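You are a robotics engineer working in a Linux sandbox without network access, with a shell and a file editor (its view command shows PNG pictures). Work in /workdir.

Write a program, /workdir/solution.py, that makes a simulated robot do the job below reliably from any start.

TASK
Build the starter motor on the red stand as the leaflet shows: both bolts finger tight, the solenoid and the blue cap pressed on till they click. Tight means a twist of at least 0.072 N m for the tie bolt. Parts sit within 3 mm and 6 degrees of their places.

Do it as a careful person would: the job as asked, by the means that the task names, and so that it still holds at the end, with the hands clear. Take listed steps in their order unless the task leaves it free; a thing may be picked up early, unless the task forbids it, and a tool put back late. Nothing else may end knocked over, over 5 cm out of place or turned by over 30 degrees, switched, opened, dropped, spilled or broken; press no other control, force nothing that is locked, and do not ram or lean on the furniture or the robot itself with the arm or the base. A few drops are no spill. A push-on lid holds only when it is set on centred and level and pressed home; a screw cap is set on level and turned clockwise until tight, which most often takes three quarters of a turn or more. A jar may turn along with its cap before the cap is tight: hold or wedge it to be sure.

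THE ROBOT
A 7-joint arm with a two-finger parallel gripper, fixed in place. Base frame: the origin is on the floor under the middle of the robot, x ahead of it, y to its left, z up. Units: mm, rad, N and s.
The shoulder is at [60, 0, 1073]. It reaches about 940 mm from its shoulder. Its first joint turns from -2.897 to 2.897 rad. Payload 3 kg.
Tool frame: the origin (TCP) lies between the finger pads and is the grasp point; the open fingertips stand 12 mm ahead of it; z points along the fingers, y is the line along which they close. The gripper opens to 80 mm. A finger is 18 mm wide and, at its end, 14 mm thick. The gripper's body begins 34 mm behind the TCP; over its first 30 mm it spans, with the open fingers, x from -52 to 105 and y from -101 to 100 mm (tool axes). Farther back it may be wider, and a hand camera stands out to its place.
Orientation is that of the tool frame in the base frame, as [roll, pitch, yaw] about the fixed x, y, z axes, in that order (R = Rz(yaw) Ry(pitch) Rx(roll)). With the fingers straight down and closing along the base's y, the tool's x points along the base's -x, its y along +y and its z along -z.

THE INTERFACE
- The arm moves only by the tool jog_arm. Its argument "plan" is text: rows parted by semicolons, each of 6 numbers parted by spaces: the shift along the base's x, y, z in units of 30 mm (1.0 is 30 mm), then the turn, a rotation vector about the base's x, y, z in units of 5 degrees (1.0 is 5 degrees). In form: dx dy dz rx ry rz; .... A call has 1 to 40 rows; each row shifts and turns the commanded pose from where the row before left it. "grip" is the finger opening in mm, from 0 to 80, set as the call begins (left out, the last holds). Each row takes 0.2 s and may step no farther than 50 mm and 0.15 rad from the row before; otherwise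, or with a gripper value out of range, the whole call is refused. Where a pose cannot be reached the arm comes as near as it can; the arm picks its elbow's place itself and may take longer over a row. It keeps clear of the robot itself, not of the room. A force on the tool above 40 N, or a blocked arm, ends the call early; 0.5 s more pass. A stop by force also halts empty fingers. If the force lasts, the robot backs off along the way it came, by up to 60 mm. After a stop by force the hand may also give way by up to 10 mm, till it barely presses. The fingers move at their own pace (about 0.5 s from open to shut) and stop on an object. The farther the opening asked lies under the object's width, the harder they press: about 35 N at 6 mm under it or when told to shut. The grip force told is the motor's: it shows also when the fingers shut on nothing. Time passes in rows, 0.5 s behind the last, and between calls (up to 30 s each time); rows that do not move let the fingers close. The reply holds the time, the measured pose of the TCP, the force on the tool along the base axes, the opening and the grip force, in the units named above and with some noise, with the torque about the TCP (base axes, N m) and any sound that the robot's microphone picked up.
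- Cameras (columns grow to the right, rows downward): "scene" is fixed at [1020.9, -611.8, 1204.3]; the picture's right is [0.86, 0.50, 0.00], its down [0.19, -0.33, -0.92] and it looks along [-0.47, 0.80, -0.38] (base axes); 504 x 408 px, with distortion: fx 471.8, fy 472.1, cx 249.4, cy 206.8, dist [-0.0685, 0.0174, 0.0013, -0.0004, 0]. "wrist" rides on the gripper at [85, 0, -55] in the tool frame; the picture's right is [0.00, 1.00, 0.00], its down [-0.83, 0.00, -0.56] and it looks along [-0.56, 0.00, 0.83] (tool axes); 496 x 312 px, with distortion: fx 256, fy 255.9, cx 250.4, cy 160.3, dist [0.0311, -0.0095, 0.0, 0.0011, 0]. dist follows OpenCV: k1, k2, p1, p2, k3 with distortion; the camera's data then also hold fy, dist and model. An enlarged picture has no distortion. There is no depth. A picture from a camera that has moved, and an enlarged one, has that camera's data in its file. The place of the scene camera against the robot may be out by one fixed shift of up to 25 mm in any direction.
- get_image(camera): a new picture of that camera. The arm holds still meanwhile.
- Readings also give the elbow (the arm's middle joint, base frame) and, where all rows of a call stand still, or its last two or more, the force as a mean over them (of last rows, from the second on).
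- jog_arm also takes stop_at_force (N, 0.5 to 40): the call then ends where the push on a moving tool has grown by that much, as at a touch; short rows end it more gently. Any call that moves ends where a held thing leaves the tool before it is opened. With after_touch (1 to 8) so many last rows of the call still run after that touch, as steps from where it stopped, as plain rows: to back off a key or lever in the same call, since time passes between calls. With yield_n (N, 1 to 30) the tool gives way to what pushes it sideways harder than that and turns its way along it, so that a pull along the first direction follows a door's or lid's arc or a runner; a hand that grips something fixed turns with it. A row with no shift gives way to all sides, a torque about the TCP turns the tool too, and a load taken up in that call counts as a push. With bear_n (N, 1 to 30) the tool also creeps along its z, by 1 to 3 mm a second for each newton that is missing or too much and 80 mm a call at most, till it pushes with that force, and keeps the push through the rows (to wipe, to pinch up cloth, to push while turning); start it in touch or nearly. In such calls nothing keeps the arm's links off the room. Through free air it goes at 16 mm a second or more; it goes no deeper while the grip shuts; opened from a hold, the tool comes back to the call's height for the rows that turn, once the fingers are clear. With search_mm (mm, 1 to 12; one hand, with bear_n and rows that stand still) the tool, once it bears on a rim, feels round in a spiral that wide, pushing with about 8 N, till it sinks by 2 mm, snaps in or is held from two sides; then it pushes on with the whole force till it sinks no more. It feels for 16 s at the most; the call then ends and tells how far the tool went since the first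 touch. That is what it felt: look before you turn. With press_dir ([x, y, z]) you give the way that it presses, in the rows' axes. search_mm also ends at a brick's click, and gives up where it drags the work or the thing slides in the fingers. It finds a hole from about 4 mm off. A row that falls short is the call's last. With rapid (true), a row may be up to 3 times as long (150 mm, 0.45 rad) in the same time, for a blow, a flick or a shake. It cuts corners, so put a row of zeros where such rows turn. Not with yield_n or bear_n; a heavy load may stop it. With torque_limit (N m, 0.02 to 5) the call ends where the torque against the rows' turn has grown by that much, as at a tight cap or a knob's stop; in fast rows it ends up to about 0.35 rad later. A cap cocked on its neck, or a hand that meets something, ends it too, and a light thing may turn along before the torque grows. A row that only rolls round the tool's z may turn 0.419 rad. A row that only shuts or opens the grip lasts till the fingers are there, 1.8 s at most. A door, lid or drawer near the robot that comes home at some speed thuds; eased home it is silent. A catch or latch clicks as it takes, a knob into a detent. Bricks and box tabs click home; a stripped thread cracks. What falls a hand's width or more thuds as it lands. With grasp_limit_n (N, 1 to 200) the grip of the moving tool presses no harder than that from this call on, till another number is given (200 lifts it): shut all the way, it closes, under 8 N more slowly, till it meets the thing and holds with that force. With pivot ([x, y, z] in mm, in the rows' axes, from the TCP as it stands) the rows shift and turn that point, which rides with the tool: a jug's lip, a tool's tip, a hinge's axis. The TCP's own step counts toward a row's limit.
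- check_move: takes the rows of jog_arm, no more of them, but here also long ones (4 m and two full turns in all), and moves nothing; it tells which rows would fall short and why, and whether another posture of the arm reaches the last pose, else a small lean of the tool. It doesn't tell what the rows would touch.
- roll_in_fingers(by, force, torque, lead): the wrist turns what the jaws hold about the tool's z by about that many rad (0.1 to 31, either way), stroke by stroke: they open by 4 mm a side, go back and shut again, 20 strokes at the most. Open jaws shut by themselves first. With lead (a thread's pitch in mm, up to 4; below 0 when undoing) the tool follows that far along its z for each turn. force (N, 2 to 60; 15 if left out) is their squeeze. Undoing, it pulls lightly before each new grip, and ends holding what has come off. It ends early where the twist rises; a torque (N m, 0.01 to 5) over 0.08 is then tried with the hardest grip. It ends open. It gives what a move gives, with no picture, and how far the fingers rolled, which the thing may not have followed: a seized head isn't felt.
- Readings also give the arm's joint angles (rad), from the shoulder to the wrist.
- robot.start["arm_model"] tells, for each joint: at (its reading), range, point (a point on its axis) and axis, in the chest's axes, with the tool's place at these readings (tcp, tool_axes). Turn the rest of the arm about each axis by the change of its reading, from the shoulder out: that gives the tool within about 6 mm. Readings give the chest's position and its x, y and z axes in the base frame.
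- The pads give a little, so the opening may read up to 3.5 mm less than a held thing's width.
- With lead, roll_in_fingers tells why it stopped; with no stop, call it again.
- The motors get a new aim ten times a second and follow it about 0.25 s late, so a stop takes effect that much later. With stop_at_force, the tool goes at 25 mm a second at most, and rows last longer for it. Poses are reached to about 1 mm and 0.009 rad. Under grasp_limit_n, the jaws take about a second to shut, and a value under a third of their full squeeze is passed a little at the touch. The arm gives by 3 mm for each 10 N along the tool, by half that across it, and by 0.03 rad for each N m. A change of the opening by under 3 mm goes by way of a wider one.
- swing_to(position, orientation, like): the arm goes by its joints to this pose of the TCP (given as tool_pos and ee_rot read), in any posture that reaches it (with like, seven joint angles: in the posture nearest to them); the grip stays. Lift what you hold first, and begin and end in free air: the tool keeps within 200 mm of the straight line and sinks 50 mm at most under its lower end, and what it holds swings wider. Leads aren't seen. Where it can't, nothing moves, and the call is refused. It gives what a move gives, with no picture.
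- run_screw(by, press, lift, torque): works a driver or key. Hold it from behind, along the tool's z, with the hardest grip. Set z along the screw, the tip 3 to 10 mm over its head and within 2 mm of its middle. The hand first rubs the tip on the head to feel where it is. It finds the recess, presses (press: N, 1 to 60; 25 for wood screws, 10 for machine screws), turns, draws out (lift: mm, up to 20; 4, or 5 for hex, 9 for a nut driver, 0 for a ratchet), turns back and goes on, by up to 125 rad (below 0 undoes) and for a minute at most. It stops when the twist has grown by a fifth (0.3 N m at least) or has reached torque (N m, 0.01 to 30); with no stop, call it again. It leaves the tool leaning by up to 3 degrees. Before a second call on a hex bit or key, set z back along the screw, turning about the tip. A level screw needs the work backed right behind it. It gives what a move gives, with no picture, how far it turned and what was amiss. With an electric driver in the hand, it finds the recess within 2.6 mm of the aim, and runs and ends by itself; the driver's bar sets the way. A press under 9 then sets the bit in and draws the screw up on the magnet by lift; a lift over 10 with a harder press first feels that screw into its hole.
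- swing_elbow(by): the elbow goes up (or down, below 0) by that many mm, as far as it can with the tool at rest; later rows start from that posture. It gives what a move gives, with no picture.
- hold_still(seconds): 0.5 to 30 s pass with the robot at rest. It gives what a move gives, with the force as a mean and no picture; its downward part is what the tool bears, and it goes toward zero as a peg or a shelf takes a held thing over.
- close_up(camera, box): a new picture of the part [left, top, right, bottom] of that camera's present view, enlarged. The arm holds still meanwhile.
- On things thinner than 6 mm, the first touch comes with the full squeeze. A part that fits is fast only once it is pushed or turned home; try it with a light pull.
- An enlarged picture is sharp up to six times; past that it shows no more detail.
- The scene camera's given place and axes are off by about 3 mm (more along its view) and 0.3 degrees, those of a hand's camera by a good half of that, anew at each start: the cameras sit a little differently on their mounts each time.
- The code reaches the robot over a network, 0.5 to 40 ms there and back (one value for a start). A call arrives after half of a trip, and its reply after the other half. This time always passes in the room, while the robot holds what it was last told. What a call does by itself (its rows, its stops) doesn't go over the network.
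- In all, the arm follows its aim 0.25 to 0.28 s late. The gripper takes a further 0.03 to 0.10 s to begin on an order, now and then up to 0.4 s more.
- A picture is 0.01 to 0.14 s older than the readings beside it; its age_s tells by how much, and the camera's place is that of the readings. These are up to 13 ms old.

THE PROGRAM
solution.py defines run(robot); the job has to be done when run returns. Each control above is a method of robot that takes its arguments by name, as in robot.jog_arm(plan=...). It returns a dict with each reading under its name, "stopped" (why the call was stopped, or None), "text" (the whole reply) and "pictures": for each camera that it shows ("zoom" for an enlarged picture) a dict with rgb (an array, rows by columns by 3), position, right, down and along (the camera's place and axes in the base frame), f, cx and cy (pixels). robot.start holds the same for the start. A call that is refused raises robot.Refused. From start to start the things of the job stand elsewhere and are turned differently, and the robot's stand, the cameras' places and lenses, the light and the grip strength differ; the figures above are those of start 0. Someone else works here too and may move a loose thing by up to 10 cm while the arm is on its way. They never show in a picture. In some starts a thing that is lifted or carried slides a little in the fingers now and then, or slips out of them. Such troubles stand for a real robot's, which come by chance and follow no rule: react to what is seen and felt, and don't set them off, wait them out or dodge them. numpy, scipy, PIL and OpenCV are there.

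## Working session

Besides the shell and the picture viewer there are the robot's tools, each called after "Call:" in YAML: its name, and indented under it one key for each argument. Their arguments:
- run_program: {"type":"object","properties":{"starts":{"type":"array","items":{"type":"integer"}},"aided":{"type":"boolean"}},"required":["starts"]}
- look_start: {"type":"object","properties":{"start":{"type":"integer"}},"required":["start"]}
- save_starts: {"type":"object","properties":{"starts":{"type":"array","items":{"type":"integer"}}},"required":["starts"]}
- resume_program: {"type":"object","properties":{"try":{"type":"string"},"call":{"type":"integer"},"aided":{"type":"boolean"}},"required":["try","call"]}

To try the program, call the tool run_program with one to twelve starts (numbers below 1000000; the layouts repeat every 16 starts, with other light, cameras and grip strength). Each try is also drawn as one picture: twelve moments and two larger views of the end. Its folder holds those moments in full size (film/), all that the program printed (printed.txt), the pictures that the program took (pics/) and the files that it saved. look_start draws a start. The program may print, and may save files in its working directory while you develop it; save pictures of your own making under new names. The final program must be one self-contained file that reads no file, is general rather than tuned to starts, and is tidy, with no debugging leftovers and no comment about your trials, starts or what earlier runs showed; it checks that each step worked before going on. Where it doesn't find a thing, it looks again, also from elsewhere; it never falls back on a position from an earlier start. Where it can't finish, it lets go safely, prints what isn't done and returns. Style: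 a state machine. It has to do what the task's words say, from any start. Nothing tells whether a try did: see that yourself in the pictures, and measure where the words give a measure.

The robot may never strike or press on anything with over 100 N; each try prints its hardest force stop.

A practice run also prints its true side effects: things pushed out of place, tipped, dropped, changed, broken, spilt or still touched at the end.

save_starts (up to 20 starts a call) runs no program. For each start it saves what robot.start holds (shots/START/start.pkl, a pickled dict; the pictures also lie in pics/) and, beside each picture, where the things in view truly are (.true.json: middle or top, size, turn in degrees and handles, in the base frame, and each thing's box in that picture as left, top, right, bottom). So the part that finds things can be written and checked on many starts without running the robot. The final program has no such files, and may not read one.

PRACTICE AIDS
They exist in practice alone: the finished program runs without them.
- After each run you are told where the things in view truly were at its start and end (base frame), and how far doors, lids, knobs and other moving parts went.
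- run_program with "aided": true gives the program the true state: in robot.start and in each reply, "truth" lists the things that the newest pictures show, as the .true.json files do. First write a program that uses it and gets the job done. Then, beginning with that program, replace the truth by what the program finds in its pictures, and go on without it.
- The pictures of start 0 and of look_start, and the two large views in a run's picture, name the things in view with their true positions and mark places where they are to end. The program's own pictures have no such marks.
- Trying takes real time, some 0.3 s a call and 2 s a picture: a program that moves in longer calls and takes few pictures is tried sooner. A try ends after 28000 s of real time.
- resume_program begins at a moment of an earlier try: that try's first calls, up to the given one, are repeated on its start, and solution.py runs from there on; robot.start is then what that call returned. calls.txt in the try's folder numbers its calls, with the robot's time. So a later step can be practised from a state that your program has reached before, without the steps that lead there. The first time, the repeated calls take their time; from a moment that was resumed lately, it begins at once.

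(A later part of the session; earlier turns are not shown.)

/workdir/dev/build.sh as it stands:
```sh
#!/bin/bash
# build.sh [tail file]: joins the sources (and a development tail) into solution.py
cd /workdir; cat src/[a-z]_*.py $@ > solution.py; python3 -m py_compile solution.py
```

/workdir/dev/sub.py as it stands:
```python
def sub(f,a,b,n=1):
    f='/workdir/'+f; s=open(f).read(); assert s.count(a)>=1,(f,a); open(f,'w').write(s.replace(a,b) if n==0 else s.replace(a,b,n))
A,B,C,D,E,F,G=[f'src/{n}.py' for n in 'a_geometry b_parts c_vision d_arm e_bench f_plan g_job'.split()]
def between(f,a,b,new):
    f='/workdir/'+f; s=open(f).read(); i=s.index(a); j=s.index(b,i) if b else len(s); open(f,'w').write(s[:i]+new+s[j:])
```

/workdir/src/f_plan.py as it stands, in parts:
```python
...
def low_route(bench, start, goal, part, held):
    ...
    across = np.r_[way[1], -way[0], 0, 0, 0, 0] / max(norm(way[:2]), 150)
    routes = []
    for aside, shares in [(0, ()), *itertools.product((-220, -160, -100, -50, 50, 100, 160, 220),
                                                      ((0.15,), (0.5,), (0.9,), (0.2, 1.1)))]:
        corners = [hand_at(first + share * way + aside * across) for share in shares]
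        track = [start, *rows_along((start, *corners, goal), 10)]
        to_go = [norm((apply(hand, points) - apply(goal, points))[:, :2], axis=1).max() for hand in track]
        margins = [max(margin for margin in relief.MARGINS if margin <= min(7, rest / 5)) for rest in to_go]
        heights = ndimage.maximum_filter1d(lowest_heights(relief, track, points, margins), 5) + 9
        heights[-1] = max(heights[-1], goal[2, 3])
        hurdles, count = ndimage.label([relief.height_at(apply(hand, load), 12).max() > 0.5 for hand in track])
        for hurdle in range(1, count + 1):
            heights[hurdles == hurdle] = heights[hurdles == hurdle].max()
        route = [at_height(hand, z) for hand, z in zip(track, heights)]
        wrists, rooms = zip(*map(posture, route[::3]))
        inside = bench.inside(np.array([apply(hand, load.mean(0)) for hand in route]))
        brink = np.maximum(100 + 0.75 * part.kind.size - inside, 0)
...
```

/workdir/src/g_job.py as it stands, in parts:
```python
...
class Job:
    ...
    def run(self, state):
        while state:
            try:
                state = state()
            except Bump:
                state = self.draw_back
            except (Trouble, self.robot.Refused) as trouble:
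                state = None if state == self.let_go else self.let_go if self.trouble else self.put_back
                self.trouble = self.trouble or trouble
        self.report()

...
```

```bash
cd /workdir; cat src/d_arm.py src/e_bench.py
```

```text
# ---------------------------------------------------------------------------- the arm

SHOULDER = np.array([60.0, 0.0, 1073.0])
FINGERS_DOWN = np.diag([-1.0, 1.0, -1.0, 1.0])
CAMERA_PLACE = np.array([85.0, 0.0, -55.0])
CAMERA_SQUINT = 34.3    # between the fingers and the hand camera's axis
SETTLING_ROWS = 3
PAD_MIDDLE = 3          # ahead of the TCP


def attitude(heading, tilt=0.0):
    """The hand with its camera facing the heading and its fingers tilted that way from plumb."""
    return turn('z', heading) @ turn('y', -tilt) @ FINGERS_DOWN


def bearing_of(point):
    return np.degrees(np.arctan2(point[1] - SHOULDER[1], point[0] - SHOULDER[0]))


def coordinates(hand):
    """The hand's place, its lean as a level rotation vector, and its heading.

    The heading is counted so that the last joint's stop is never crossed.
    """
    x, y, z = hand[:3, 2]
    lean = np.array([y, -x, 0]) * np.arctan2(np.hypot(x, y), -z) / (np.hypot(x, y) + 1e-12)
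    middle = bearing_of(hand[:3, 3]) + 45
    heading = yaw_of(twist(np.r_[0, 0, 0, -lean]) @ hand @ FINGERS_DOWN)
    return np.r_[hand[:3, 3], np.degrees(lean[:2]), middle + wrap(heading - middle)]


def hand_at(place):
    return twist(np.r_[place[:3], np.radians(place[3:5]), 0]) @ attitude(place[5])


def heading_of(hand):
    return coordinates(hand)[5]


def posture(hand):
    """The likeliest posture of the arm at this pose of the hand.

    Returns the frame of the wrist joint (x up the forearm, y to its left), and the room
    that is left to the nearest limit, in mm or degrees; below 0 the pose is out of reach.
    """
    across, along = hand[:3, 1], hand[:3, 2]
    last = bearing_of(hand[:3, 3]) - heading_of(hand) + np.arange(-90, 91, 3)
    left = np.outer(np.cos(np.radians(last)), across) + np.outer(np.sin(np.radians(last)), hand[:3, 0])
    offset = np.cross(left, along)
    wrist = apply(hand, (0, 0, -207)) + 88 * offset
    span, home = norm(SHOULDER - wrist, axis=1), unit(SHOULDER - wrist)
    up = unit((0, 0, 1) - home * home[:, 2:])
    side = np.cross(home, up)
    angle = np.arccos(np.clip((span ** 2 + 393 ** 2 - 327 ** 2) / (2 * span * 393), -1, 1)) + 0.21
    on_home, on_up, on_side = ((left * axis).sum(1) for axis in (home, up, side))
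    sine = -on_home / np.tan(angle) / np.hypot(on_up, on_side)
    swivel = np.arcsin(np.clip(sine, -1, 1)) - np.arctan2(on_up, on_side)
    elbow = up * np.cos(swivel)[:, None] + side * np.sin(swivel)[:, None]
    forearm = home * np.cos(angle)[:, None] + elbow * np.sin(angle)[:, None]
    roll = np.degrees(np.arccos(np.clip((np.cross(home, elbow) * left).sum(1), -1, 1)))
    bend = np.degrees(np.arctan2((forearm * offset).sum(1), -forearm @ along))
    room = np.min([716 - span, span - 230, 50 - abs(np.degrees(swivel)), 140 - roll, bend + 26, 170 - bend,
                   last + 198, 108 - last, 100 * (1 - abs(sine))], 0)
    best = np.argmin(20 * np.degrees(swivel) ** 2 + roll ** 2 + 1000 * np.maximum(3 - room, 0))
    frame = shift(*wrist[best])
    frame[:3, :3] = np.column_stack([forearm[best], left[best], np.cross(forearm[best], left[best])])
    return frame, room[best]


def reach_left(hand):
    return posture(hand)[1]


def finger_boxes(opening):
    inner = opening / 2
    return [box(-half, half, inner + near, inner + far, back, front, yaw)
            for half, near, far, back, front in ((9, 0, 14.5, -7, 12), (10.5, 7, 21, -16, -7),
                                                 (10.5, 12, 27, -34, -16))
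            for yaw in (0, 180)]


def rows_along(corners, step):
    """Poses along the lines through the corners, eased at both ends if the steps are long."""
    places = np.array([coordinates(corner) for corner in corners])
    ways = np.diff(places, axis=0)
    rows = np.maximum(norm(ways[:, :3], axis=1) / step, (norm(ways[:, 3:5], axis=1) + abs(ways[:, 5])) / 6.5)
    marks = np.r_[0, np.cumsum(rows + 1e-6)]
    count = int(marks[-1]) + 1
    speeds = np.r_[0.3, 0.7, np.ones(count - 1), 0.7, 0.3] if step > 10 and count > 1 else np.ones(count)
    return [hand_at(place) for place in interp1d(marks / marks[-1], places, axis=0)(
        np.minimum(np.cumsum(speeds) / speeds.sum(), 1))]


def stepped(pose, row):
    """The pose after a shift along the base axes and a turn about them."""
    result = twist(row) @ pose
    result[:3, 3] = pose[:3, 3] + row[:3]
    return result


def row_between(start, end):
    return np.r_[end[:3, 3] - start[:3, 3], rotation_between(start, end)]


def nearest_on_path(poses, pose):
    between = [stepped(start, share * row_between(start, end))
               for start, end in itertools.pairwise(poses) for share in np.linspace(0, 1, 11)]
    return min(between, key=lambda other: norm(row_between(other, pose) * (1, 1, 1, 50, 50, 50)))


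class Arm:
    """Moves the hand. It keeps track of the pose aimed at, which the arm meets only roughly."""

    def __init__(self, robot):
        self.robot = robot
        self.aim, self.samples, self.sounds = None, 0, ''
        self.note(robot.hold_still(seconds=0.5), disturbed=True)

    def note(self, reply, path=(), disturbed=False):
        self.reply = reply
        roll, pitch, yaw = np.degrees(reply['ee_rot'])
        self.pose = shift(*reply['tool_pos']) @ turn('z', yaw) @ turn('y', pitch) @ turn('x', roll)
        self.force = np.array(reply['ft_force'])
        self.opening, self.joints = reply['gripper_width'], np.degrees(reply['joint angles'])
        self.sounds += f' {reply.get("heard") or ""}'.rstrip()
        self.stopped = reply['stopped']
        if path and not self.stopped and norm((self.pose - self.aim)[:3, 3]) > 15:
            self.stopped = 'the hand did not get there'
        if self.stopped and "row's line" in reply['text'] and path:
            self.aim = nearest_on_path(path, self.pose)
        elif disturbed or self.stopped:
            self.aim, self.samples = self.pose.copy(), int(norm(self.force) < 3)
        elif norm(self.force) < 5:
            self.samples = min(self.samples + 1, 12)
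            self.aim = stepped(self.aim, row_between(self.aim, self.pose) / self.samples)
        return self.stopped

    def follow(self, poses, **options):
        """Runs through the poses, a row each. Returns why it stopped early, if it did."""
        for first in range(0, len(poses), 40):
            path = [self.aim, *poses[first:first + 40]]
            rows = [row_between(*pair) / np.repeat((30, np.radians(5)), 3) for pair in itertools.pairwise(path)]
            plan = '; '.join(' '.join(f'{value:.5f}' for value in row) for row in rows)
            self.aim = path[-1]
            if self.note(self.robot.jog_arm(plan=plan, **options), path):
                break
        return self.stopped

    def move(self, *goals, step=35.0, **options):
        legs = [rows_along(ends, step) for ends in itertools.pairwise((self.aim, *goals))]
        return self.follow(sum(legs, []) + [goals[-1]] * SETTLING_ROWS, **options)

    def align(self, goal, within=0.55):
        """Goes to a near goal and corrects what the readings show to be missing sideways."""
        for _ in range(4):
            if self.move(goal):
                break
            miss = self.pose[:2, 3] - goal[:2, 3]
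            if norm(miss) < within:
                break
            self.aim = shift(*(0.6 * miss)) @ goal
        return self.stopped

    def rise(self, by, step=35.0, **options):
        return self.move(shift(z=by) @ self.aim, step=step, **options)

    def grip(self, opening, **options):
        self.follow([self.aim] * 2, grip=float(np.clip(opening, 0, 80)), **options)

    def roll_to(self, angle):
        """Rolls the hand till the last joint is at this angle."""
        way = angle - self.joints[6]
        self.follow([self.aim @ turn('z', part) for part in np.linspace(0, way, 2 + int(abs(way) / 8))])

    def raise_elbow(self):
        """Brings the elbow back over the arm, if it has strayed to one side."""
        side = unit(np.cross(posture(self.pose)[0][:3, 3] - SHOULDER, (0, 0, 1)))
        if abs((self.reply['elbow'] - SHOULDER) @ side) > 40:
            self.note(self.robot.swing_elbow(by=200), disturbed=True)

    def is_twisted(self):
        return lean_of(self.pose) > 140 and (abs(self.joints[2]) > 75 or abs(self.joints[4]) > 100)

    def straighten(self, goal):
        """Swings to the goal in a plain posture. The hand has to be well clear of everything."""
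        plain = np.radians([bearing_of(goal[:3, 3]), 0, 0, 130, 0, 50, 0])
        orientation = Rotation.from_matrix(goal[:3, :3]).as_euler('xyz')
        self.note(self.robot.swing_to(position=goal[:3, 3].tolist(), orientation=orientation.tolist(),
                                      like=plain.tolist()), disturbed=True)


class HandCamera:
    def __init__(self, robot, arm):
        self.robot, self.arm = robot, arm
        self.whole = Picture(robot.get_image(camera='wrist')['pictures']['wrist'])
        self.on_hand = inv(arm.pose) @ self.whole.told
        self.mount = np.eye(4)

    def shoot(self, points, most=6.0):
        """An enlarged picture that just holds the points, as far as they are in view."""
        size = np.array(self.whole.rgb.shape[1::-1], float)
        in_camera = apply(inv(self.arm.pose @ self.on_hand @ self.mount), np.reshape(points, (-1, 3)))
        pixels = np.clip(self.whole.pixels(in_camera), 0, size)
        most = min(most, 8 * max(in_camera[:, 2].mean(), 50) / self.whole.f)
        extent = size * np.clip((np.ptp(pixels, axis=0) / size).max() * 1.03, 1 / most, 0.98)
        corner = np.clip((pixels.min(0) + pixels.max(0) - extent) / 2, 0, size - extent)
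        reply = self.robot.close_up(camera='wrist', box=[round(v) for v in (*corner, *(corner + extent))])
        fingers = (finger_boxes(self.arm.opening), self.arm.pose)
        return Picture(reply['pictures']['zoom'], self.mount, [fingers])


def viewpoint(target, heading, slant, distance, off_axis=8):
    """The hand's pose from which the camera sees the target at this slant from plumb."""
    hand = attitude(heading, slant + off_axis - CAMERA_SQUINT)
    eye = np.asarray(target) - attitude(heading, slant)[:3, 2] * distance
    return shift(*(eye - apply(hand, CAMERA_PLACE))) @ hand


# ---------------------------------------------------------------------------- the bench

def box_points(solids, gap):
    """Points on the faces of boxes."""
    found = []
    for solid in solids:
        low, high = np.r_[solid.corners.min(0), solid.foot], np.r_[solid.corners.max(0), solid.top]
        grid = np.array(list(itertools.product(
            *(np.linspace(a, b, int((b - a) / gap) + 2) for a, b in zip(low, high)))))
        found.append(grid[((grid == low) | (grid == high)).any(1)])
    return np.vstack(found)


class Relief:
    """The heights of the things on the bench, once for each margin that is to be kept from them."""
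    MARGINS = (0, 2, 4, 7, 12, 20, 32, 50)

    def __init__(self, chart, clutter, hulls):
        self.floor, self.back, self.size = chart.frame[2, 3], inv(chart.frame), chart.size
        heights = clutter.copy()
        for hull in sorted((apply(self.back, hull) for hull in hulls), key=lambda hull: hull[:, 2].max()):
            cv2.fillConvexPoly(heights, cv2.convexHull(hull[:, :2].round().astype(np.int32)), int(hull[:, 2].max()))
        self.layers = np.zeros((*heights.shape, len(self.MARGINS)), np.int16)
        for index, growth in enumerate(np.diff(self.MARGINS, prepend=0)):
            heights = cv2.dilate(heights, cv2.getStructuringElement(cv2.MORPH_ELLIPSE, (2 * growth + 1,) * 2))
            self.layers[..., index] = heights + self.MARGINS[index] * (heights > 0)

    def gaps(self, points):
        """For each point and margin: how far the point could sink."""
        local = apply(self.back, points)
        cells = np.clip(local[..., :2] + 0.5, 0, self.size - 1).astype(int)
        return local[..., 2:] - self.layers[cells[..., 1], cells[..., 0]]

    def gap(self, points, margin):
        return self.gaps(points)[..., self.MARGINS.index(margin)]

    def height_at(self, points, margin=0):
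        """How high above the bench the things under the points reach."""
        return points[..., 2] - self.floor - self.gap(points, margin)

    def nearness(self, points, least, wanted):
        """The cost of the points' keeping less than the wanted margin; infinite under the least."""
        kept = max(itertools.compress(self.MARGINS, self.gaps(points).min(0) > 0.6), default=-1)
        return np.inf if kept < least else 10 * max(1 - kept / wanted, 0) ** 2


class Bench:
    """What is known of the bench and the things on it."""
    X_RANGE, Y_RANGE = (-560, 660), (-260, 400)     # the part that is searched, in the stand's frame
    FRONT = -240

    def __init__(self, stand):
        self.stand, self.block, self.wood = stand, None, None
        self.chart = Chart(stand, self.X_RANGE, self.Y_RANGE)
        self.clutter = np.zeros(self.chart.size[::-1], np.uint8)    # heights, on the chart
        self.loose, self.fitted = [], []

    @property
    def height(self):
        return self.stand[2, 3]

    @property
    def things(self):
        return self.loose + self.fitted

    @property
    def hue(self):
        return -np.diff(self.wood)

    def fixtures(self):
        found = [([*STAND, STAND_FOOT, *STAND_SCREWS], self.stand)]
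        return found if self.block is None else [*found, (BLOCK, self.block)]

    def solids_near(self, point, distance, but=None):
        """What stands around a point, but for the thing at a pose, as (solids, pose)."""
        things = [(t.kind.solids, t.pose) for t in self.things if t.pose is not but]
        near = [([s for s in solids if s.distance(apply(inv(pose), point)) < distance], pose)
                for solids, pose in self.fixtures() + things]
        return [(solids, pose) for solids, pose in near if solids]

    def floors_at(self, point):
        """The heights of the surfaces on which a thing may stand there, the highest first."""
        found = [self.height]
        for solid, pose in ((STAND_FOOT, self.stand), (STAND[-1], self.stand), (BLOCK[0], self.block)):
            if pose is not None and solid.distance(np.r_[apply(inv(pose), point)[:2], solid.top - 1]) < 0:
                found.append(self.height + solid.top)
        return found[::-1]

    def relief(self, *without):
        hulls = [apply(pose, hull) for solids, pose in self.fixtures() for solid in solids for hull in solid.hulls()]
        hulls += [hull for thing in self.things if thing not in without for hull in thing.hulls()]
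        return Relief(self.chart, self.clutter, hulls)

    def is_tight_for(self, hand):
        """Whether the arm, at this pose of the hand, is near things whose place or its own is in doubt."""
        return (Relief(self.chart, self.clutter, []).gap(arm_points(hand), 32).min() < 0
                or self.relief().gap(apply(posture(hand)[0], FOREARM_POINTS), 50).min() < 30)

    def hovering(self, thing):
        """How far a thing's lowest point is above the floor under it."""
        lowest = min(thing.skin(), key=lambda point: point[2])
        return lowest[2] - next((floor for floor in self.floors_at(lowest) if floor < thing.middle[2]), self.height)

    def bears(self, relief, thing):
        """Whether a thing can be at rest like this: it is no known one, and neither floats nor pierces the floor."""
        if any(other.kind is thing.kind and norm(other.middle - thing.middle) < 8 for other in self.things):
            return False
        holes = np.vstack([self.stand[:3, 3], apply(self.block, [(0, 0, 0), (*SPARE_HOLE, 0)])])
        in_hole = lean_of(thing.pose) < 20 and norm((holes - thing.pose[:3, 3])[:, :2], axis=1).min() < 10
        return relief.gap(thing.skin(), 4).min() < 3 and (in_hole or self.hovering(thing) > -6)

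    def set_down(self, pictures, thing):
        """The pose of a thing laid flat on the floor under it, if the pictures bear that out."""
        solids, middle, axis = thing.kind.solids, shift(*thing.middle), thing.pose[:3, 2]
        miss = min((lean_of(rest) - lean_of(thing.pose) for rest in thing.kind.rests), key=abs)
        righting = twist(np.r_[0, 0, 0, np.radians(miss) * unit(np.cross((0, 0, 1), axis))])
        flat = Thing(thing.kind, middle @ righting @ inv(middle) @ thing.pose)
        pose = fit(pictures, solids, shift(z=-self.hovering(flat)) @ flat.pose, (2, 2, 0, 0, 0, 0.03), about=middle)
        return pose if likeness(pictures, solids, pose) > 0.8 * likeness(pictures, solids, thing.pose) else thing.pose

    def inside(self, points):
        """How far the points are from the bench's front edge."""
        return apply(inv(self.stand), points)[..., 1] - self.FRONT

    def crowding(self, relief, point):
        """How hemmed in a place is: the mean height of its horizon, and more where it is far out."""
        radii = np.arange(15, 220, 8)
        around = np.array([circle(radius, 0) for radius in radii]) + (*point[:2], self.height)
        horizon = np.degrees(np.arctan2(-relief.gap(around, 7), radii[:, None])).max(0).mean()
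        beyond = max(norm((point - SHOULDER)[:2]) - 700, 0) / 8 + max(70 - self.inside(point), 0)
        return horizon + beyond

    def free_spots(self, thing, count):
        """Places on the bare bench, within easy reach, at which a thing can be put down."""
        bare = self.relief().layers[..., 0] == 0
        room = cv2.distanceTransform(bare.astype(np.uint8), cv2.DIST_L2, 5)
        places = apply(self.chart.frame, np.dstack([*np.indices(bare.shape)[::-1], 0 * bare]))
        reach = norm((places - SHOULDER)[..., :2], axis=2)
        allowed = (380 < reach) & (reach < 660) & (self.inside(places) > 70)
        way = norm(places - thing.pose[:3, 3], axis=2) + norm(places - self.stand[:3, 3], axis=2)
        merit = np.minimum(room, 80) * allowed / (1 + way / 1500)
        return [pose[:3, 3] for _, pose in self.chart.peaks(merit, count, 70)]

    def hue_fits(self, pictures, thing):
        body = thing.kind.solids[0]
        points = np.vstack([circle(0.85 * r, z) for r, z in body.section if r > body.radius / 2])
        hues = [np.median(sample(p.hues, p.project(apply(thing.pose, points))), 0) for p in pictures]
        allowed = 0.14 + 0.2 * norm(thing.kind.hue) ** 2
        return min(norm(hue - self.hue - thing.kind.hue) for hue in hues) < allowed

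    def views_of(self, pictures, thing):
        """The pictures that hold the thing, the nearest first."""
        views = [p for p in pictures if p.holds(p.project(thing.middle), 10)]
        return sorted(views, key=lambda p: norm(p.eye - thing.middle))

    def has_room_for(self, thing):
        taken = [(other.middle, other.kind.solids[0].radius) for other in self.loose]
        taken += [(apply(self.stand, (*solid.at, 0)), solid.radius) for solid in STAND[:-1]]
        return all(norm((thing.middle - place)[:2]) > 0.7 * (radius + thing.kind.solids[0].radius)
                   for place, radius in taken)

    def find_block(self, pictures):
        """Finds the wooden block by the armature that stands in it."""
        circles = [(r, z + ARMATURE.rests_at) for r, z in ARMATURE.marks]
        score, = self.chart.circle_scores(pictures, [circles])
        for _, pose in self.chart.peaks(score, 6):
            views = self.views_of(pictures, Thing(ARMATURE, pose @ shift(45, -35)))[:3]
            if views:
                pose = search(views, BLOCK, pose, 5, np.arange(-12, 13, 2), gap=4)
                pose = fit(views, BLOCK, pose, (3, 3, 0, 0, 0, 0.03), 3, (2, 1.2, 0.8))
                if likeness(views, BLOCK, pose, 3) > 0.4:
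                    self.block = pose
                    self.loose += [Thing(ARMATURE, pose @ shift(z=ARMATURE.rests_at)),
                                   *(Thing(BOLT, pose @ shift(x, 0, BOLT.rests_at)) for x in BOLT_HOLES)]
                    return

    def find_things(self, pictures, wanted):
        """Adds those of the wanted parts (a list of kinds) that stand in the pictures."""
        kinds = [kind for kind in KINDS if kind in wanted]
        scores = self.chart.circle_scores(pictures, [[(r, z + k.rests_at) for r, z in k.marks] for k in kinds])
        leads = [(value, kind, pose) for kind, score in zip(kinds, scores)
                 for value, pose in self.chart.peaks(score, 40) if value > 0.17]
        wanted, doubtful = list(wanted), []

        def admit(thing, least):
            if thing.score > least and thing.kind in wanted and self.has_room_for(thing):
                wanted.remove(thing.kind)
                self.loose.append(thing)

        for _, kind, pose in sorted(leads, key=lambda lead: -lead[0]):
            pose[2, 3] = self.height + kind.rests_at if kind.rests_at else self.floors_at(pose[:3, 3])[0]
            guess = Thing(kind, pose)
            views = self.views_of(pictures, guess)[:3]
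            if (views and kind in wanted and sum(thing.kind is kind for thing in doubtful) < 9
                    and self.has_room_for(guess) and self.hue_fits(views, guess)):
                doubtful.append(find_near(views, kind, pose, 4, 1.5))
                admit(doubtful[-1], 0.62)
        for thing in sorted(doubtful, key=lambda thing: -thing.score):
            admit(thing, 0.28)

    def find_changes(self, pictures, earlier_pictures, kind):
        """Leads to a lost part: the places at which the pictures show something new of its size."""
        relief, total, count = self.relief(), 0, 0.5
        places = apply(self.stand, np.mgrid[slice(*self.X_RANGE, 5), -235:330:5, 5:260:10].reshape(3, -1).T)
        places = places[(relief.gap(places, 0) > 0) & (relief.gap(places, 4) < kind.size / 2)]
        places = places[Relief(self.chart, self.clutter, []).height_at(places) < 30]
        things = [hull for thing in self.things for hull in thing.hulls()]
        for picture, earlier in zip(pictures, earlier_pictures):
            (fingers, hand), blur = picture.screens[0], picture.scale * kind.size / 4
            fingers = [apply(hand, finger.hulls()[0] * (1.2, 0.92, 1.1)) for finger in fingers]
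            picture.keep_new_edges(earlier, self.height, things + fingers)
            news = cv2.GaussianBlur(norm(picture.edges, axis=2), (0, 0), blur)
            if kind is not BOLT:    # a lone straight edge counts for little
                news -= 0.7 * norm(cv2.GaussianBlur(picture.edges, (0, 0), blur), axis=2)
            pixels = picture.project(places)
            total, count = total + blur * sample(news, pixels) * picture.holds(pixels), count + picture.holds(pixels)
        scores = total / count
        for _ in range(3):
            place = places[scores.argmax()]
            yield Thing(kind, shift(*place) @ shift(z=-kind.height / 2), scores.max())
            scores[norm((places - place)[:, :2], axis=1) < 25 + kind.size / 2] = 0

    def find_stray(self, pictures, kind, centre, span):
        """The likeliest part of this kind, not known yet, that the pictures show around a place."""
        relief = self.relief()
        if kind is BOLT:
            heads = [head for head in brass_spots(pictures, self.hue) if not self.solids_near(head, 1)]
            found = [bolt_at(pictures, head, relief) for head in heads[:6]]
        else:
            places = cube(centre, span, 0.8 * kind.slack)
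            margin = next(margin for margin in relief.MARGINS if margin > kind.size / 4)
            borne = (relief.gap(places, margin) < kind.size / 2) & (places[:, 2] > self.height)
            found = find_fallen(pictures, kind, np.vstack([places[borne], centre]), partial(self.bears, relief))
        stray = likeliest([Thing(kind, shift(*centre)), *found])
        if kind.reversible and lean_of(stray.pose) > 90:
            stray.pose = stray.pose @ shift(z=kind.height) @ turn('x', 180)
        return stray

    def find_clutter(self, pictures):
        """Takes whatever else covers the back of the bench for an obstacle.

        The pale leaflet leans back; the dark toolbox rises straight from its foot.
        """
        votes = 0
        for picture in pictures:
            shapes = [thing.bounds(5) for thing in self.loose]
            shapes += [apply(pose, box_points([s], 500)) for solids, pose in picture.screens
                       for s in solids if isinstance(s, Prism)]
            wooden = norm(cv2.blur(picture.hues, (5, 5)) - self.hue, axis=2) < 0.09
            light = picture.tones[..., 2] > self.wood[2] - 0.15
            layers = np.dstack([wooden, ~wooden, ~wooden & light]) * (1 - picture.mask(shapes)[..., None])
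            patch, valid, first = self.chart.lay(picture, np.dstack([layers, picture.tones[..., 0]]))
            patch[..., 3] *= patch[..., :2].sum(2)
            votes = votes + self.chart.paste(patch * valid[..., None], first)
        bare, covered, pale, tones = np.moveaxis(votes, 2, 0)
        mask = (covered > 3 * bare + 0.5).astype(np.uint8)
        mask[:100 - self.Y_RANGE[0]] = 0
        mask = cv2.morphologyEx(mask, cv2.MORPH_OPEN, np.ones((11, 11)))
        depth = cv2.morphologyEx(np.maximum.accumulate(mask), cv2.MORPH_CLOSE, np.ones((1, 121))).cumsum(0)
        upright = np.convolve((mask * (depth < 20) * (covered - 3 * pale)).sum(0), np.ones(41), 'same') > 0
        upright &= depth.any(0)
        self.clutter = np.minimum(LEAFLET_SLOPE * depth, 255).astype(np.uint8)
        if upright.any():
            first = int(np.median((depth[:, upright] > 0).argmax(0))) - 40
            shades = np.median((tones / (bare + covered + 1e-6))[first:first + 50, upright], 1)
            darkening = shades[:-8] - shades[8:]
            foot = first + 8 + (darkening >= min(0.25, darkening.max())).argmax()
            self.clutter[:, upright] = 0
            self.clutter[foot:, ndimage.maximum_filter(upright, 21)] = TOOLBOX_HEIGHT
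```

```bash
cd /workdir; sed -n 1,352p src/f_plan.py
```

```text
# ---------------------------------------------------------------------------- planning

# The hand's body, the box on its back, the camera, the camera's stalk, the wrist, its handle and its plug.
HAND_POINTS = box_points([box(-19, 19, -101, 101, -100, -34), box(-25, 25, -85, 85, -100, -38),
                          box(-52, -21, -19, 19, -100, -56), box(74, 118, -16, 16, -95, -52),
                          box(21, 74, -7, 7, -105, -72), box(-45, 45, -35, 25, -200, -105),
                          box(-35, 35, -92, 45, -170, -105), box(-20, 20, 0, 105, -125, -100)], 9)
FOREARM_POINTS = np.array([
    *[(x, y, z) for x, z, _ in circle(52, 0) for y in range(-50, 131, 20)],
    *[(x, y, z) for x in range(20, 300, 20) for y in np.linspace(-55, 135 - x / 4, 9) for z in (-55, 55)]])
AWKWARD = 30    # an errand's cost above which a detour is worth a thought


@cache
def finger_points(opening):
    return box_points(finger_boxes(opening), 4)


def arm_points(hand):
    return np.vstack([apply(hand, HAND_POINTS), apply(posture(hand)[0], FOREARM_POINTS)])


def headroom(relief, hand, points, margin):
    """How far the hand could sink before the arm, or these points in its frame, come too near to a thing."""
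    return min(relief.gap(apply(hand, np.vstack([points, HAND_POINTS])), margin).min(),
               relief.gap(apply(posture(hand)[0], FOREARM_POINTS), 50).min() + 30)


def lean_cost(lean):
    return lean / 16 + (lean / 35) ** 2


def flip_cost(hand, wrist):
    """A wrist that is nearly straight, or bent backward, may flip over."""
    bend = np.degrees(np.arctan2(wrist[:3, 2] @ hand[:3, 2], -wrist[:3, 0] @ hand[:3, 2]))
    return max(0, 15 - bend) / 2


def finger_cost(relief, hand, opening):
    return relief.nearness(apply(hand, finger_points(opening)), 0, 5) / 2


def arm_cost(relief, hand):
    """How awkward this pose of the hand is; infinite if it is out of reach or touches something."""
    if lean_of(hand) < 100:
        return np.inf
    for points in (HAND_POINTS[::23], HAND_POINTS):
        body = apply(hand, points)
        cost = 2 * relief.nearness(body, 2, 16)
        if cost == np.inf or body[:, 2].min() < relief.floor + 4 or norm(apply(hand, (0, 0, -207)) - SHOULDER) > 805:
            return np.inf
    wrist, room = posture(hand)
    cost += 2 * relief.nearness(apply(wrist, FOREARM_POINTS), 7, 50) if room > 0 else np.inf
    aside = heading_of(hand) - bearing_of(hand[:3, 3])
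    cost += max(0, 25 - room) ** 2 / 100 + flip_cost(hand, wrist)
    return cost + lean_cost(180 - lean_of(hand)) + ((aside - 20) / 80) ** 2


@dataclass
class Grip:
    cost: float
    band: Band
    hand: np.ndarray    # its pose in the part's frame


@cache
def grips_on(kind, standing):
    """The ways in which the fingers can hold a part, closing along its y."""
    found = []
    offsets = (0, -3, 3, -5, 5) if standing else (0, -3, 3, -5, 5, -6, 6, -7, 7, -8, 8)
    for band, tilt, share, offset in itertools.product(
            kind.bands[:1 if standing else None], range(-160, 161, 5), (0, 0.5, 1), offsets):
        depth = share * (band.high - band.low - 4) + 9 * abs(turn('y', tilt)[0]).sum()     # of the pads' middle
        height = band.low + depth if abs(tilt) < 105 else band.high - depth
        hand = shift(offset, 0, height) @ attitude(0, tilt) @ shift(z=-PAD_MIDDLE)
        axis = apply(inv(hand), [(0, 0, z) for z in np.arange(band.low, band.high, 0.5)])
        contact = (abs(axis - (0, 0, PAD_MIDDLE)) < 9).all(1).sum() / 2
        around = apply(hand, np.vstack([HAND_POINTS, finger_points(band.width + 1)]))
        if contact >= 3 and any(kind.distance(apply(turn('z', yaw), around)) > 0 for yaw in (0, 90 * (not standing))):
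            x, _, z = inv(hand)[:3, 3] - CAMERA_PLACE
            foot_hidden = abs(np.degrees(np.arctan2(-x, z)) - CAMERA_SQUINT) > 30
            cost = 20 / contact + 2 * share + tilt % 2 + abs(offset) * (3 if standing else 0.33) + 8 * foot_hidden
            found.append(Grip(cost, band, hand))
    return found


def skews_for(part):
    """The ways in which the hand may be askew as it shuts on a part, each with its cost."""
    rolls = (0, -6, 6, -12, 12) if part.stands and not part.kind.rests_at else (0,)
    asides = (0, -24, 24) if part.stands and part.kind.height < 15 else (0,)
    return [(abs(roll) + abs(aside) / 3, shift(y=aside) @ turn('x', roll)) for roll in rolls for aside in asides]


@dataclass
class Errand:
    """A plan to take a part and to set it down or, with no band to grip, to rake it along."""
    cost: float = np.inf
    part: Thing = None
    band: Band = None
    grip: np.ndarray = None     # the hand's pose in the part's frame
    skew: np.ndarray = None     # from there, the hand's pose as it takes the part
    opening: float = 0          # of the fingers as they come down
    place: np.ndarray = None    # the part's pose at the end
    final: bool = False         # whether that is on the motor
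    anyhow: bool = False        # whether the part is just grabbed, and may turn as the fingers shut
    drags: bool = False         # whether a stroke bears on top of the part, or pushes it from behind


def cheapest(errands):
    return min(errands, key=lambda errand: errand.cost)


def plan_errand(relief, part, places, final=False):
    """The grip that serves best both for taking a part and for setting it at one of the places."""
    kind, known = part.kind, {}

    def placing_cost(hand, band):
        key = band.width, *hand.round(2).flat
        if key not in known:
            hand = shift(z=band.drop * final) @ hand
            known[key] = arm_cost(relief, hand) + finger_cost(relief, hand, band.width + 6)
        return known[key] + final * (band.drop / 7) ** 2

    if lean_of(part.pose) > 172:
        headings = [(0, heading) for heading in range(45, 405, 90 if kind is BRUSHES else 45)]
    elif not part.stands:
        headings = [(abs(roll) / 4, part.uphill + side + roll) for side in (0, 180) for roll in (0, -10, 10, -25, 25)]
    elif kind.flats:
        headings = [(0, flat + side) for flat in kind.flats for side in (-90, 90)]
    else:
        headings = [(4 * bool(heading % 15), heading) for heading in range(0, 360, 5)]
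    options = []
    for grip, (odd, heading) in itertools.product(grips_on(kind, part.stands), headings):
        hand = turn('z', heading) @ grip.hand
        if (lean := 180 - lean_of(part.pose @ hand)) < 62:
            options.append((grip.cost + odd + lean_cost(lean), grip.cost + odd, grip.band, hand))
    options.sort(key=itemgetter(0))

    def askew(extra, skew):
        return ((least + extra, cost + extra, band, hand, skew) for least, cost, band, hand in options)

    best = Errand()
    for least, cost, band, hand, skew in heapq.merge(*itertools.starmap(askew, skews_for(part)), key=itemgetter(0)):
        if 2 * least > best.cost:
            break
        taking = part.pose @ hand @ skew
        cost += 20 * sum(norm(rotation_between(taking, balked)) < 0.2 for balked in part.balked)
        cost += arm_cost(relief, taking)
        if cost < best.cost and (part.stands or kind.distance(apply(hand, finger_points(band.width + 3))) > 0):
            width = band.width + 2 * abs(skew[1, 3])
            cost, opening = min((cost + finger_cost(relief, taking, width + play) + 12 / play, min(width + play, 80))
                                for play in (14, 6))
            for place in places if cost < best.cost else ():
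                if (total := cost + placing_cost(place @ hand, band)) < best.cost:
                    best = Errand(total, part, band, hand, skew, opening, place, final)
    return best


def plan_fitting(bench, part, step):
    seat = bench.stand @ shift(*step.seat) @ shift(z=step.proud)
    seats = [seat @ turn('z', yaw) for yaw in range(0, 360, step.kind.period if step.kind.keyed else 15)]
    return plan_errand(bench.relief(part), part, seats, final=True)


def parking_attitudes(part):
    """How a part may be put down, the best first: its pose over the origin and the ways it may face."""
    kind, lean = part.kind, lean_of(part.pose)
    lying = min(kind.rests, key=lambda rest: abs(lean_of(rest) - 80))
    if lean < 40 or lean < 120 and kind not in (CARRIER, ARMATURE, BOLT):
        yield np.eye(4), range(0, 360, 30)
    if lean > 8 and kind.height > kind.radius:
        yield lying, (120, 135, 150)
        yield lying, range(0, 360, 45)
    if lean > 120:      # let go at a slant, it tips over by itself
        for slant, height in ((95, 0), (95, 15)) if kind is CARRIER else ((75, 25), (75, 50), (70, 62)):
            sunk = Thing(kind, turn('y', slant)).skin()[:, 2].min()
            yield shift(z=height - sunk) @ turn('y', slant), range(0, 360, 30)


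def plan_parking(bench, part):
    """An errand that leaves a part where, and so that, it is easier to take."""
    relief, spots, best = bench.relief(part), bench.free_spots(part, 3), Errand()
    if part.kind is ARMATURE and lean_of(part.pose) < 40:
        spots = [apply(bench.block, (*SPARE_HOLE, ARMATURE.rests_at))]
    spins = range(0, 360, 45) if lean_of(part.pose) > 172 else (part.uphill,)
    for rest, yaws in parking_attitudes(part):
        places = [shift(*spot) @ turn('z', bearing_of(spot) + yaw) @ rest @ turn('z', 180 - spin)
                  for spot, yaw, spin in itertools.product(spots, yaws, spins) if norm((spot - part.middle)[:2]) > 20]
        best = cheapest([best, plan_errand(relief, part, places)])
        if best.cost < AWKWARD or part.stands or best.part and part.kind is CAP:   # a cap tips back onto its top
            break
    return replace(best, cost=best.cost + AWKWARD - 5 + 15 * part.parked)


def pinches(part):
    """The ways in which the pads can pinch a part as it lies: cost, width, attitude and shift of the hand."""
    flesh = apply(part.pose, part.kind.flesh[::1 + len(part.kind.flesh) // 6000])
    for heading, tilt, roll in itertools.product(range(0, 360, 15), range(-45, 46, 15), (0, -12, 12)):
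        frame = shift(*flesh.mean(0)) @ attitude(heading, tilt) @ turn('x', roll)
        x, y, z = apply(inv(frame), flesh).T
        sides = np.full((101, 101, 2), -99.0)   # how far the part reaches to either pad, in cells of 2 mm
        np.maximum.at(sides, tuple((np.array([x, z]) / 2 + 50.5).astype(int)), np.c_[y, -y])
        sides = cv2.dilate(sides, np.ones((9, 9)))
        widths = sides.sum(2)
        tapers = widths - cv2.erode(widths, cv2.getStructuringElement(cv2.MORPH_CROSS, (5, 5)))
        for i, j in np.argwhere((2 < widths) & (widths < 72) & (tapers < 2.5)):
            x, y, z = 2 * i - 100, sides[i, j, 0] - widths[i, j] / 2, 2 * j - 100
            if i % 2 == 0:
                cost = 3 * tapers[i, j] + np.hypot(x, y) / 2 + abs(z) / 4 + abs(roll) / 2 + abs(tilt) / 15
                yield cost, round(widths[i, j]) + 1, frame, (x, y, z - PAD_MIDDLE)


def plan_grab(bench, part):
    """An errand that takes a part out of a tight spot as it lies, by whatever the fingers can get around."""
    relief, best = bench.relief(part), Errand()
    lying = shift(*-part.middle[:2], -part.skin()[:, 2].min()) @ part.pose
    lying = turn('z', -np.degrees(np.arctan2(lying[1, 2], lying[0, 2]))) @ lying
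    places = [(abs(yaw) / 20, shift(*spot) @ turn('z', bearing_of(spot) + 135 + yaw) @ lying)
              for spot in bench.free_spots(part, 2) for yaw in range(-180, 180, 30)]
    for cost, width, frame, offset in sorted(pinches(part), key=itemgetter(0)):
        if 2 * cost > best.cost:
            break
        hand = frame @ shift(*offset)
        for opening in (min(width + play, 80) for play in (26, 16, 8)):
            total = cost + finger_cost(relief, hand, opening) + 20 / (opening - width)
            if total < best.cost and (total := total + arm_cost(relief, hand)) < best.cost:
                around = apply(hand, np.vstack([HAND_POINTS[::3], finger_points(opening)]))
                if part.kind.distance(apply(inv(part.pose), np.linspace(around, around + (0, 0, 40), 9))) > 1:
                    grip = inv(part.pose) @ hand
                    best = cheapest([best, *(
                        Errand(total + turned + arm_cost(relief, place @ grip), part, Band(width, 0, 0), grip,
                               np.eye(4), opening, place, anyhow=True) for turned, place in places)])
    return replace(best, cost=best.cost + AWKWARD + 10 + 30 * part.parked)


def plan_stroke(bench, part):
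    """A stroke of the shut fingertips that brings a part farther into the open."""
    relief, with_part, skin = bench.relief(part), bench.relief(), part.skin()
    floor, lies = skin[:, 2].min(), 45 < lean_of(part.pose) < 120
    frame = turn('z', np.degrees(np.arctan2(part.pose[1, 2], part.pose[0, 2])))
    attitudes = [attitude(heading, tilt) @ turn('x', roll) for heading, tilt, roll in
                 itertools.product(range(0, 360, 15), (0, -15, 15, -30, 30, -45), (0, -10, 10))]
    best = Errand()
    for angle in (0, 20, 90, 160, 180, 200, 270, 340) if lies else range(0, 360, 30):
        direction, drags = (frame @ turn('z', angle))[:3, 0], lies and angle % 180 != 90
        lengths = itertools.takewhile(lambda length: relief.gap(skin + length * direction, 0).min() > -3,
                                      range(20, 170, 10))
        cost, length = min(((bench.crowding(relief, part.middle + length * direction) + length / 20, length)
                            for length in lengths), default=(np.inf, 0))
        if cost > bench.crowding(relief, part.middle):
            continue
        if drags:
            spots = apply(part.pose, [(0, 0, share * part.kind.height) for share in (0.2, 0.5, 0.8)])
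            spots = [spot - (0, 0, with_part.gap(spot, 0) - 2)
                     for spot in spots if (spot - part.middle) @ direction > -1]
        else:
            behind = part.middle + (((skin - part.middle) @ direction).min() - 19) * direction
            spots = [np.r_[behind[:2], floor + height] for height in (2, 8, 16) if floor + height < part.top - 2]
        for spot, hand in itertools.product(spots, attitudes):
            tips = apply(hand, finger_points(0))
            hand = shift(*spot - tips[tips[:, 2] < tips[:, 2].min() + 1].mean(0)) @ hand
            total = cost + with_part.nearness(apply(hand, finger_points(0)), 0, 1) / 10
            for share in np.linspace(0, 1, 5):
                if total < best.cost:
                    on_way = shift(*share * length * direction) @ hand
                    total += (arm_cost(relief, on_way) + finger_cost(relief, on_way, 0)) / 15
            if total < best.cost:
                best = Errand(total, part, grip=inv(part.pose) @ hand, skew=np.eye(4),
                              place=shift(*length * direction) @ part.pose, drags=drags)
    return best


def plan_moving(bench, parts, step):
    """The errand that fits one of the parts or, where that is awkward, parks it."""
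    errands = [plan_fitting(bench, part, step) for part in parts]
    if cheapest(errands).cost > AWKWARD:
        errands += [plan_parking(bench, part) for part in parts]
    errands += [plan_grab(bench, part) for part in parts
                if not part.stands and cheapest(errands).cost > (3 if lean_of(part.pose) > 120 else 2) * AWKWARD]
    return cheapest(errands)


def plan_step(bench, step):
    """The next errand of a step. It may be to clear another part out of the way."""
    parts = [thing for thing in bench.loose if thing.kind is step.kind]
    errand, cleared = plan_moving(bench, parts, step), copy.copy(bench)
    if errand.cost > 2 * AWKWARD:
        others = [thing for thing in bench.loose
                  if thing.kind not in (BOLT, step.kind) and thing.top > parts[0].middle[2]
                  and norm((thing.middle - parts[0].middle)[:2]) < 50 + thing.top - bench.height]
        for group in (*itertools.combinations(others, 1), others) if others else ():
            cleared.loose = [thing for thing in bench.loose if thing not in group]
            if plan_moving(cleared, parts, step).cost < errand.cost - AWKWARD:
                if (clearing := cheapest(plan_parking(bench, other) for other in group)).part:
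                    return clearing
    if not errand.part or errand.part.balked and errand.cost > 3 * AWKWARD:
        if (stroke := cheapest(plan_stroke(bench, part) for part in parts)).part:
            return stroke
    return errand


def walled_in(bench):
    """The loose parts that the motor, once it has grown, would keep the arm from."""
    later = copy.copy(bench)
    later.loose, later.fitted = list(bench.loose), list(bench.fitted)
    for step in LEAFLET[len(bench.fitted):]:
        for part in [thing for thing in later.loose if thing.kind is step.kind]:
            behind = apply(inv(bench.stand), part.middle)[1] > 0 and not part.kind.rests_at
            if behind and len(later.fitted) > 7 and plan_fitting(later, part, step).cost > AWKWARD:
                yield part
            later.loose.remove(part)
        later.fitted.append(Thing(step.kind, bench.stand @ shift(*step.seat)))


def plan_view(bench, thing, heading, distance):
    """A pose of the hand, as near to this heading as may be, from which the camera sees a thing."""
    relief, target = bench.relief(), thing.neck[:3, 3] if thing.stands else thing.middle
    rim = circle(0.6 * thing.kind.radius, thing.top + 1) + (*target[:2], 0)
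    options = sorted((abs(aside) / 30 + abs(slant - 22) / 10 + farther / 25, aside, slant, farther)
                     for aside in range(-180, 180, 20) for slant in range(-18, 53, 10) for farther in (0, 50, 110, 180))
    best = np.inf, None
    for cost, aside, slant, farther in options:
        if cost > best[0]:
            break
        view = viewpoint(target, heading + aside, slant, distance + farther)
        if reach_left(view) > 8 and headroom(relief, view, finger_points(80), 12) > 5:
            rays = np.linspace(rim, apply(view, CAMERA_PLACE), 80)
            cost += 12 * (relief.gap(rays, 0) < 0).any(0).mean()
            best = min(best, (cost, view), key=lambda option: option[0])
    return best[1]


def at_height(pose, z):
    return shift(z=z - pose[2, 3]) @ pose


def lowest_heights(relief, track, points, margins):
    """For each pose of the hand: the TCP's least height at which the arm and these points keep its margin."""
    return np.array([hand[2, 3] - headroom(relief, hand, points, margin) for hand, margin in zip(track, margins)])


def high_route(bench, start, goal):
    """The corners of a way for the empty hand: up, over everything, and down."""
    points = np.vstack([finger_points(0), finger_points(80)])[::5]
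    track = [start, *rows_along((start, goal), 10)]
    level = lowest_heights(bench.relief(), track, points, itertools.repeat(12)).max() + 8
    if norm((goal - start)[:2, 3]) > 90:
        level = max(level, bench.height + 130)
    return [at_height(end, level) for end in (start, goal) if end[2, 3] < level] + [goal]


def low_route(bench, start, goal, part, held):
```

```bash
cd /workdir/dev; cp -r ../src ../tmp/src_v9; python3 - <<'E'
from sub import *
sub(F,"points, margins), 5) + 9","points, margins), 5) + 11")
sub(G,"except (Trouble, self.robot.Refused) as trouble:","except (Trouble, ValueError, self.robot.Refused) as trouble:")
E
./build.sh dev/t_log.py
```

```text
(no output)
```

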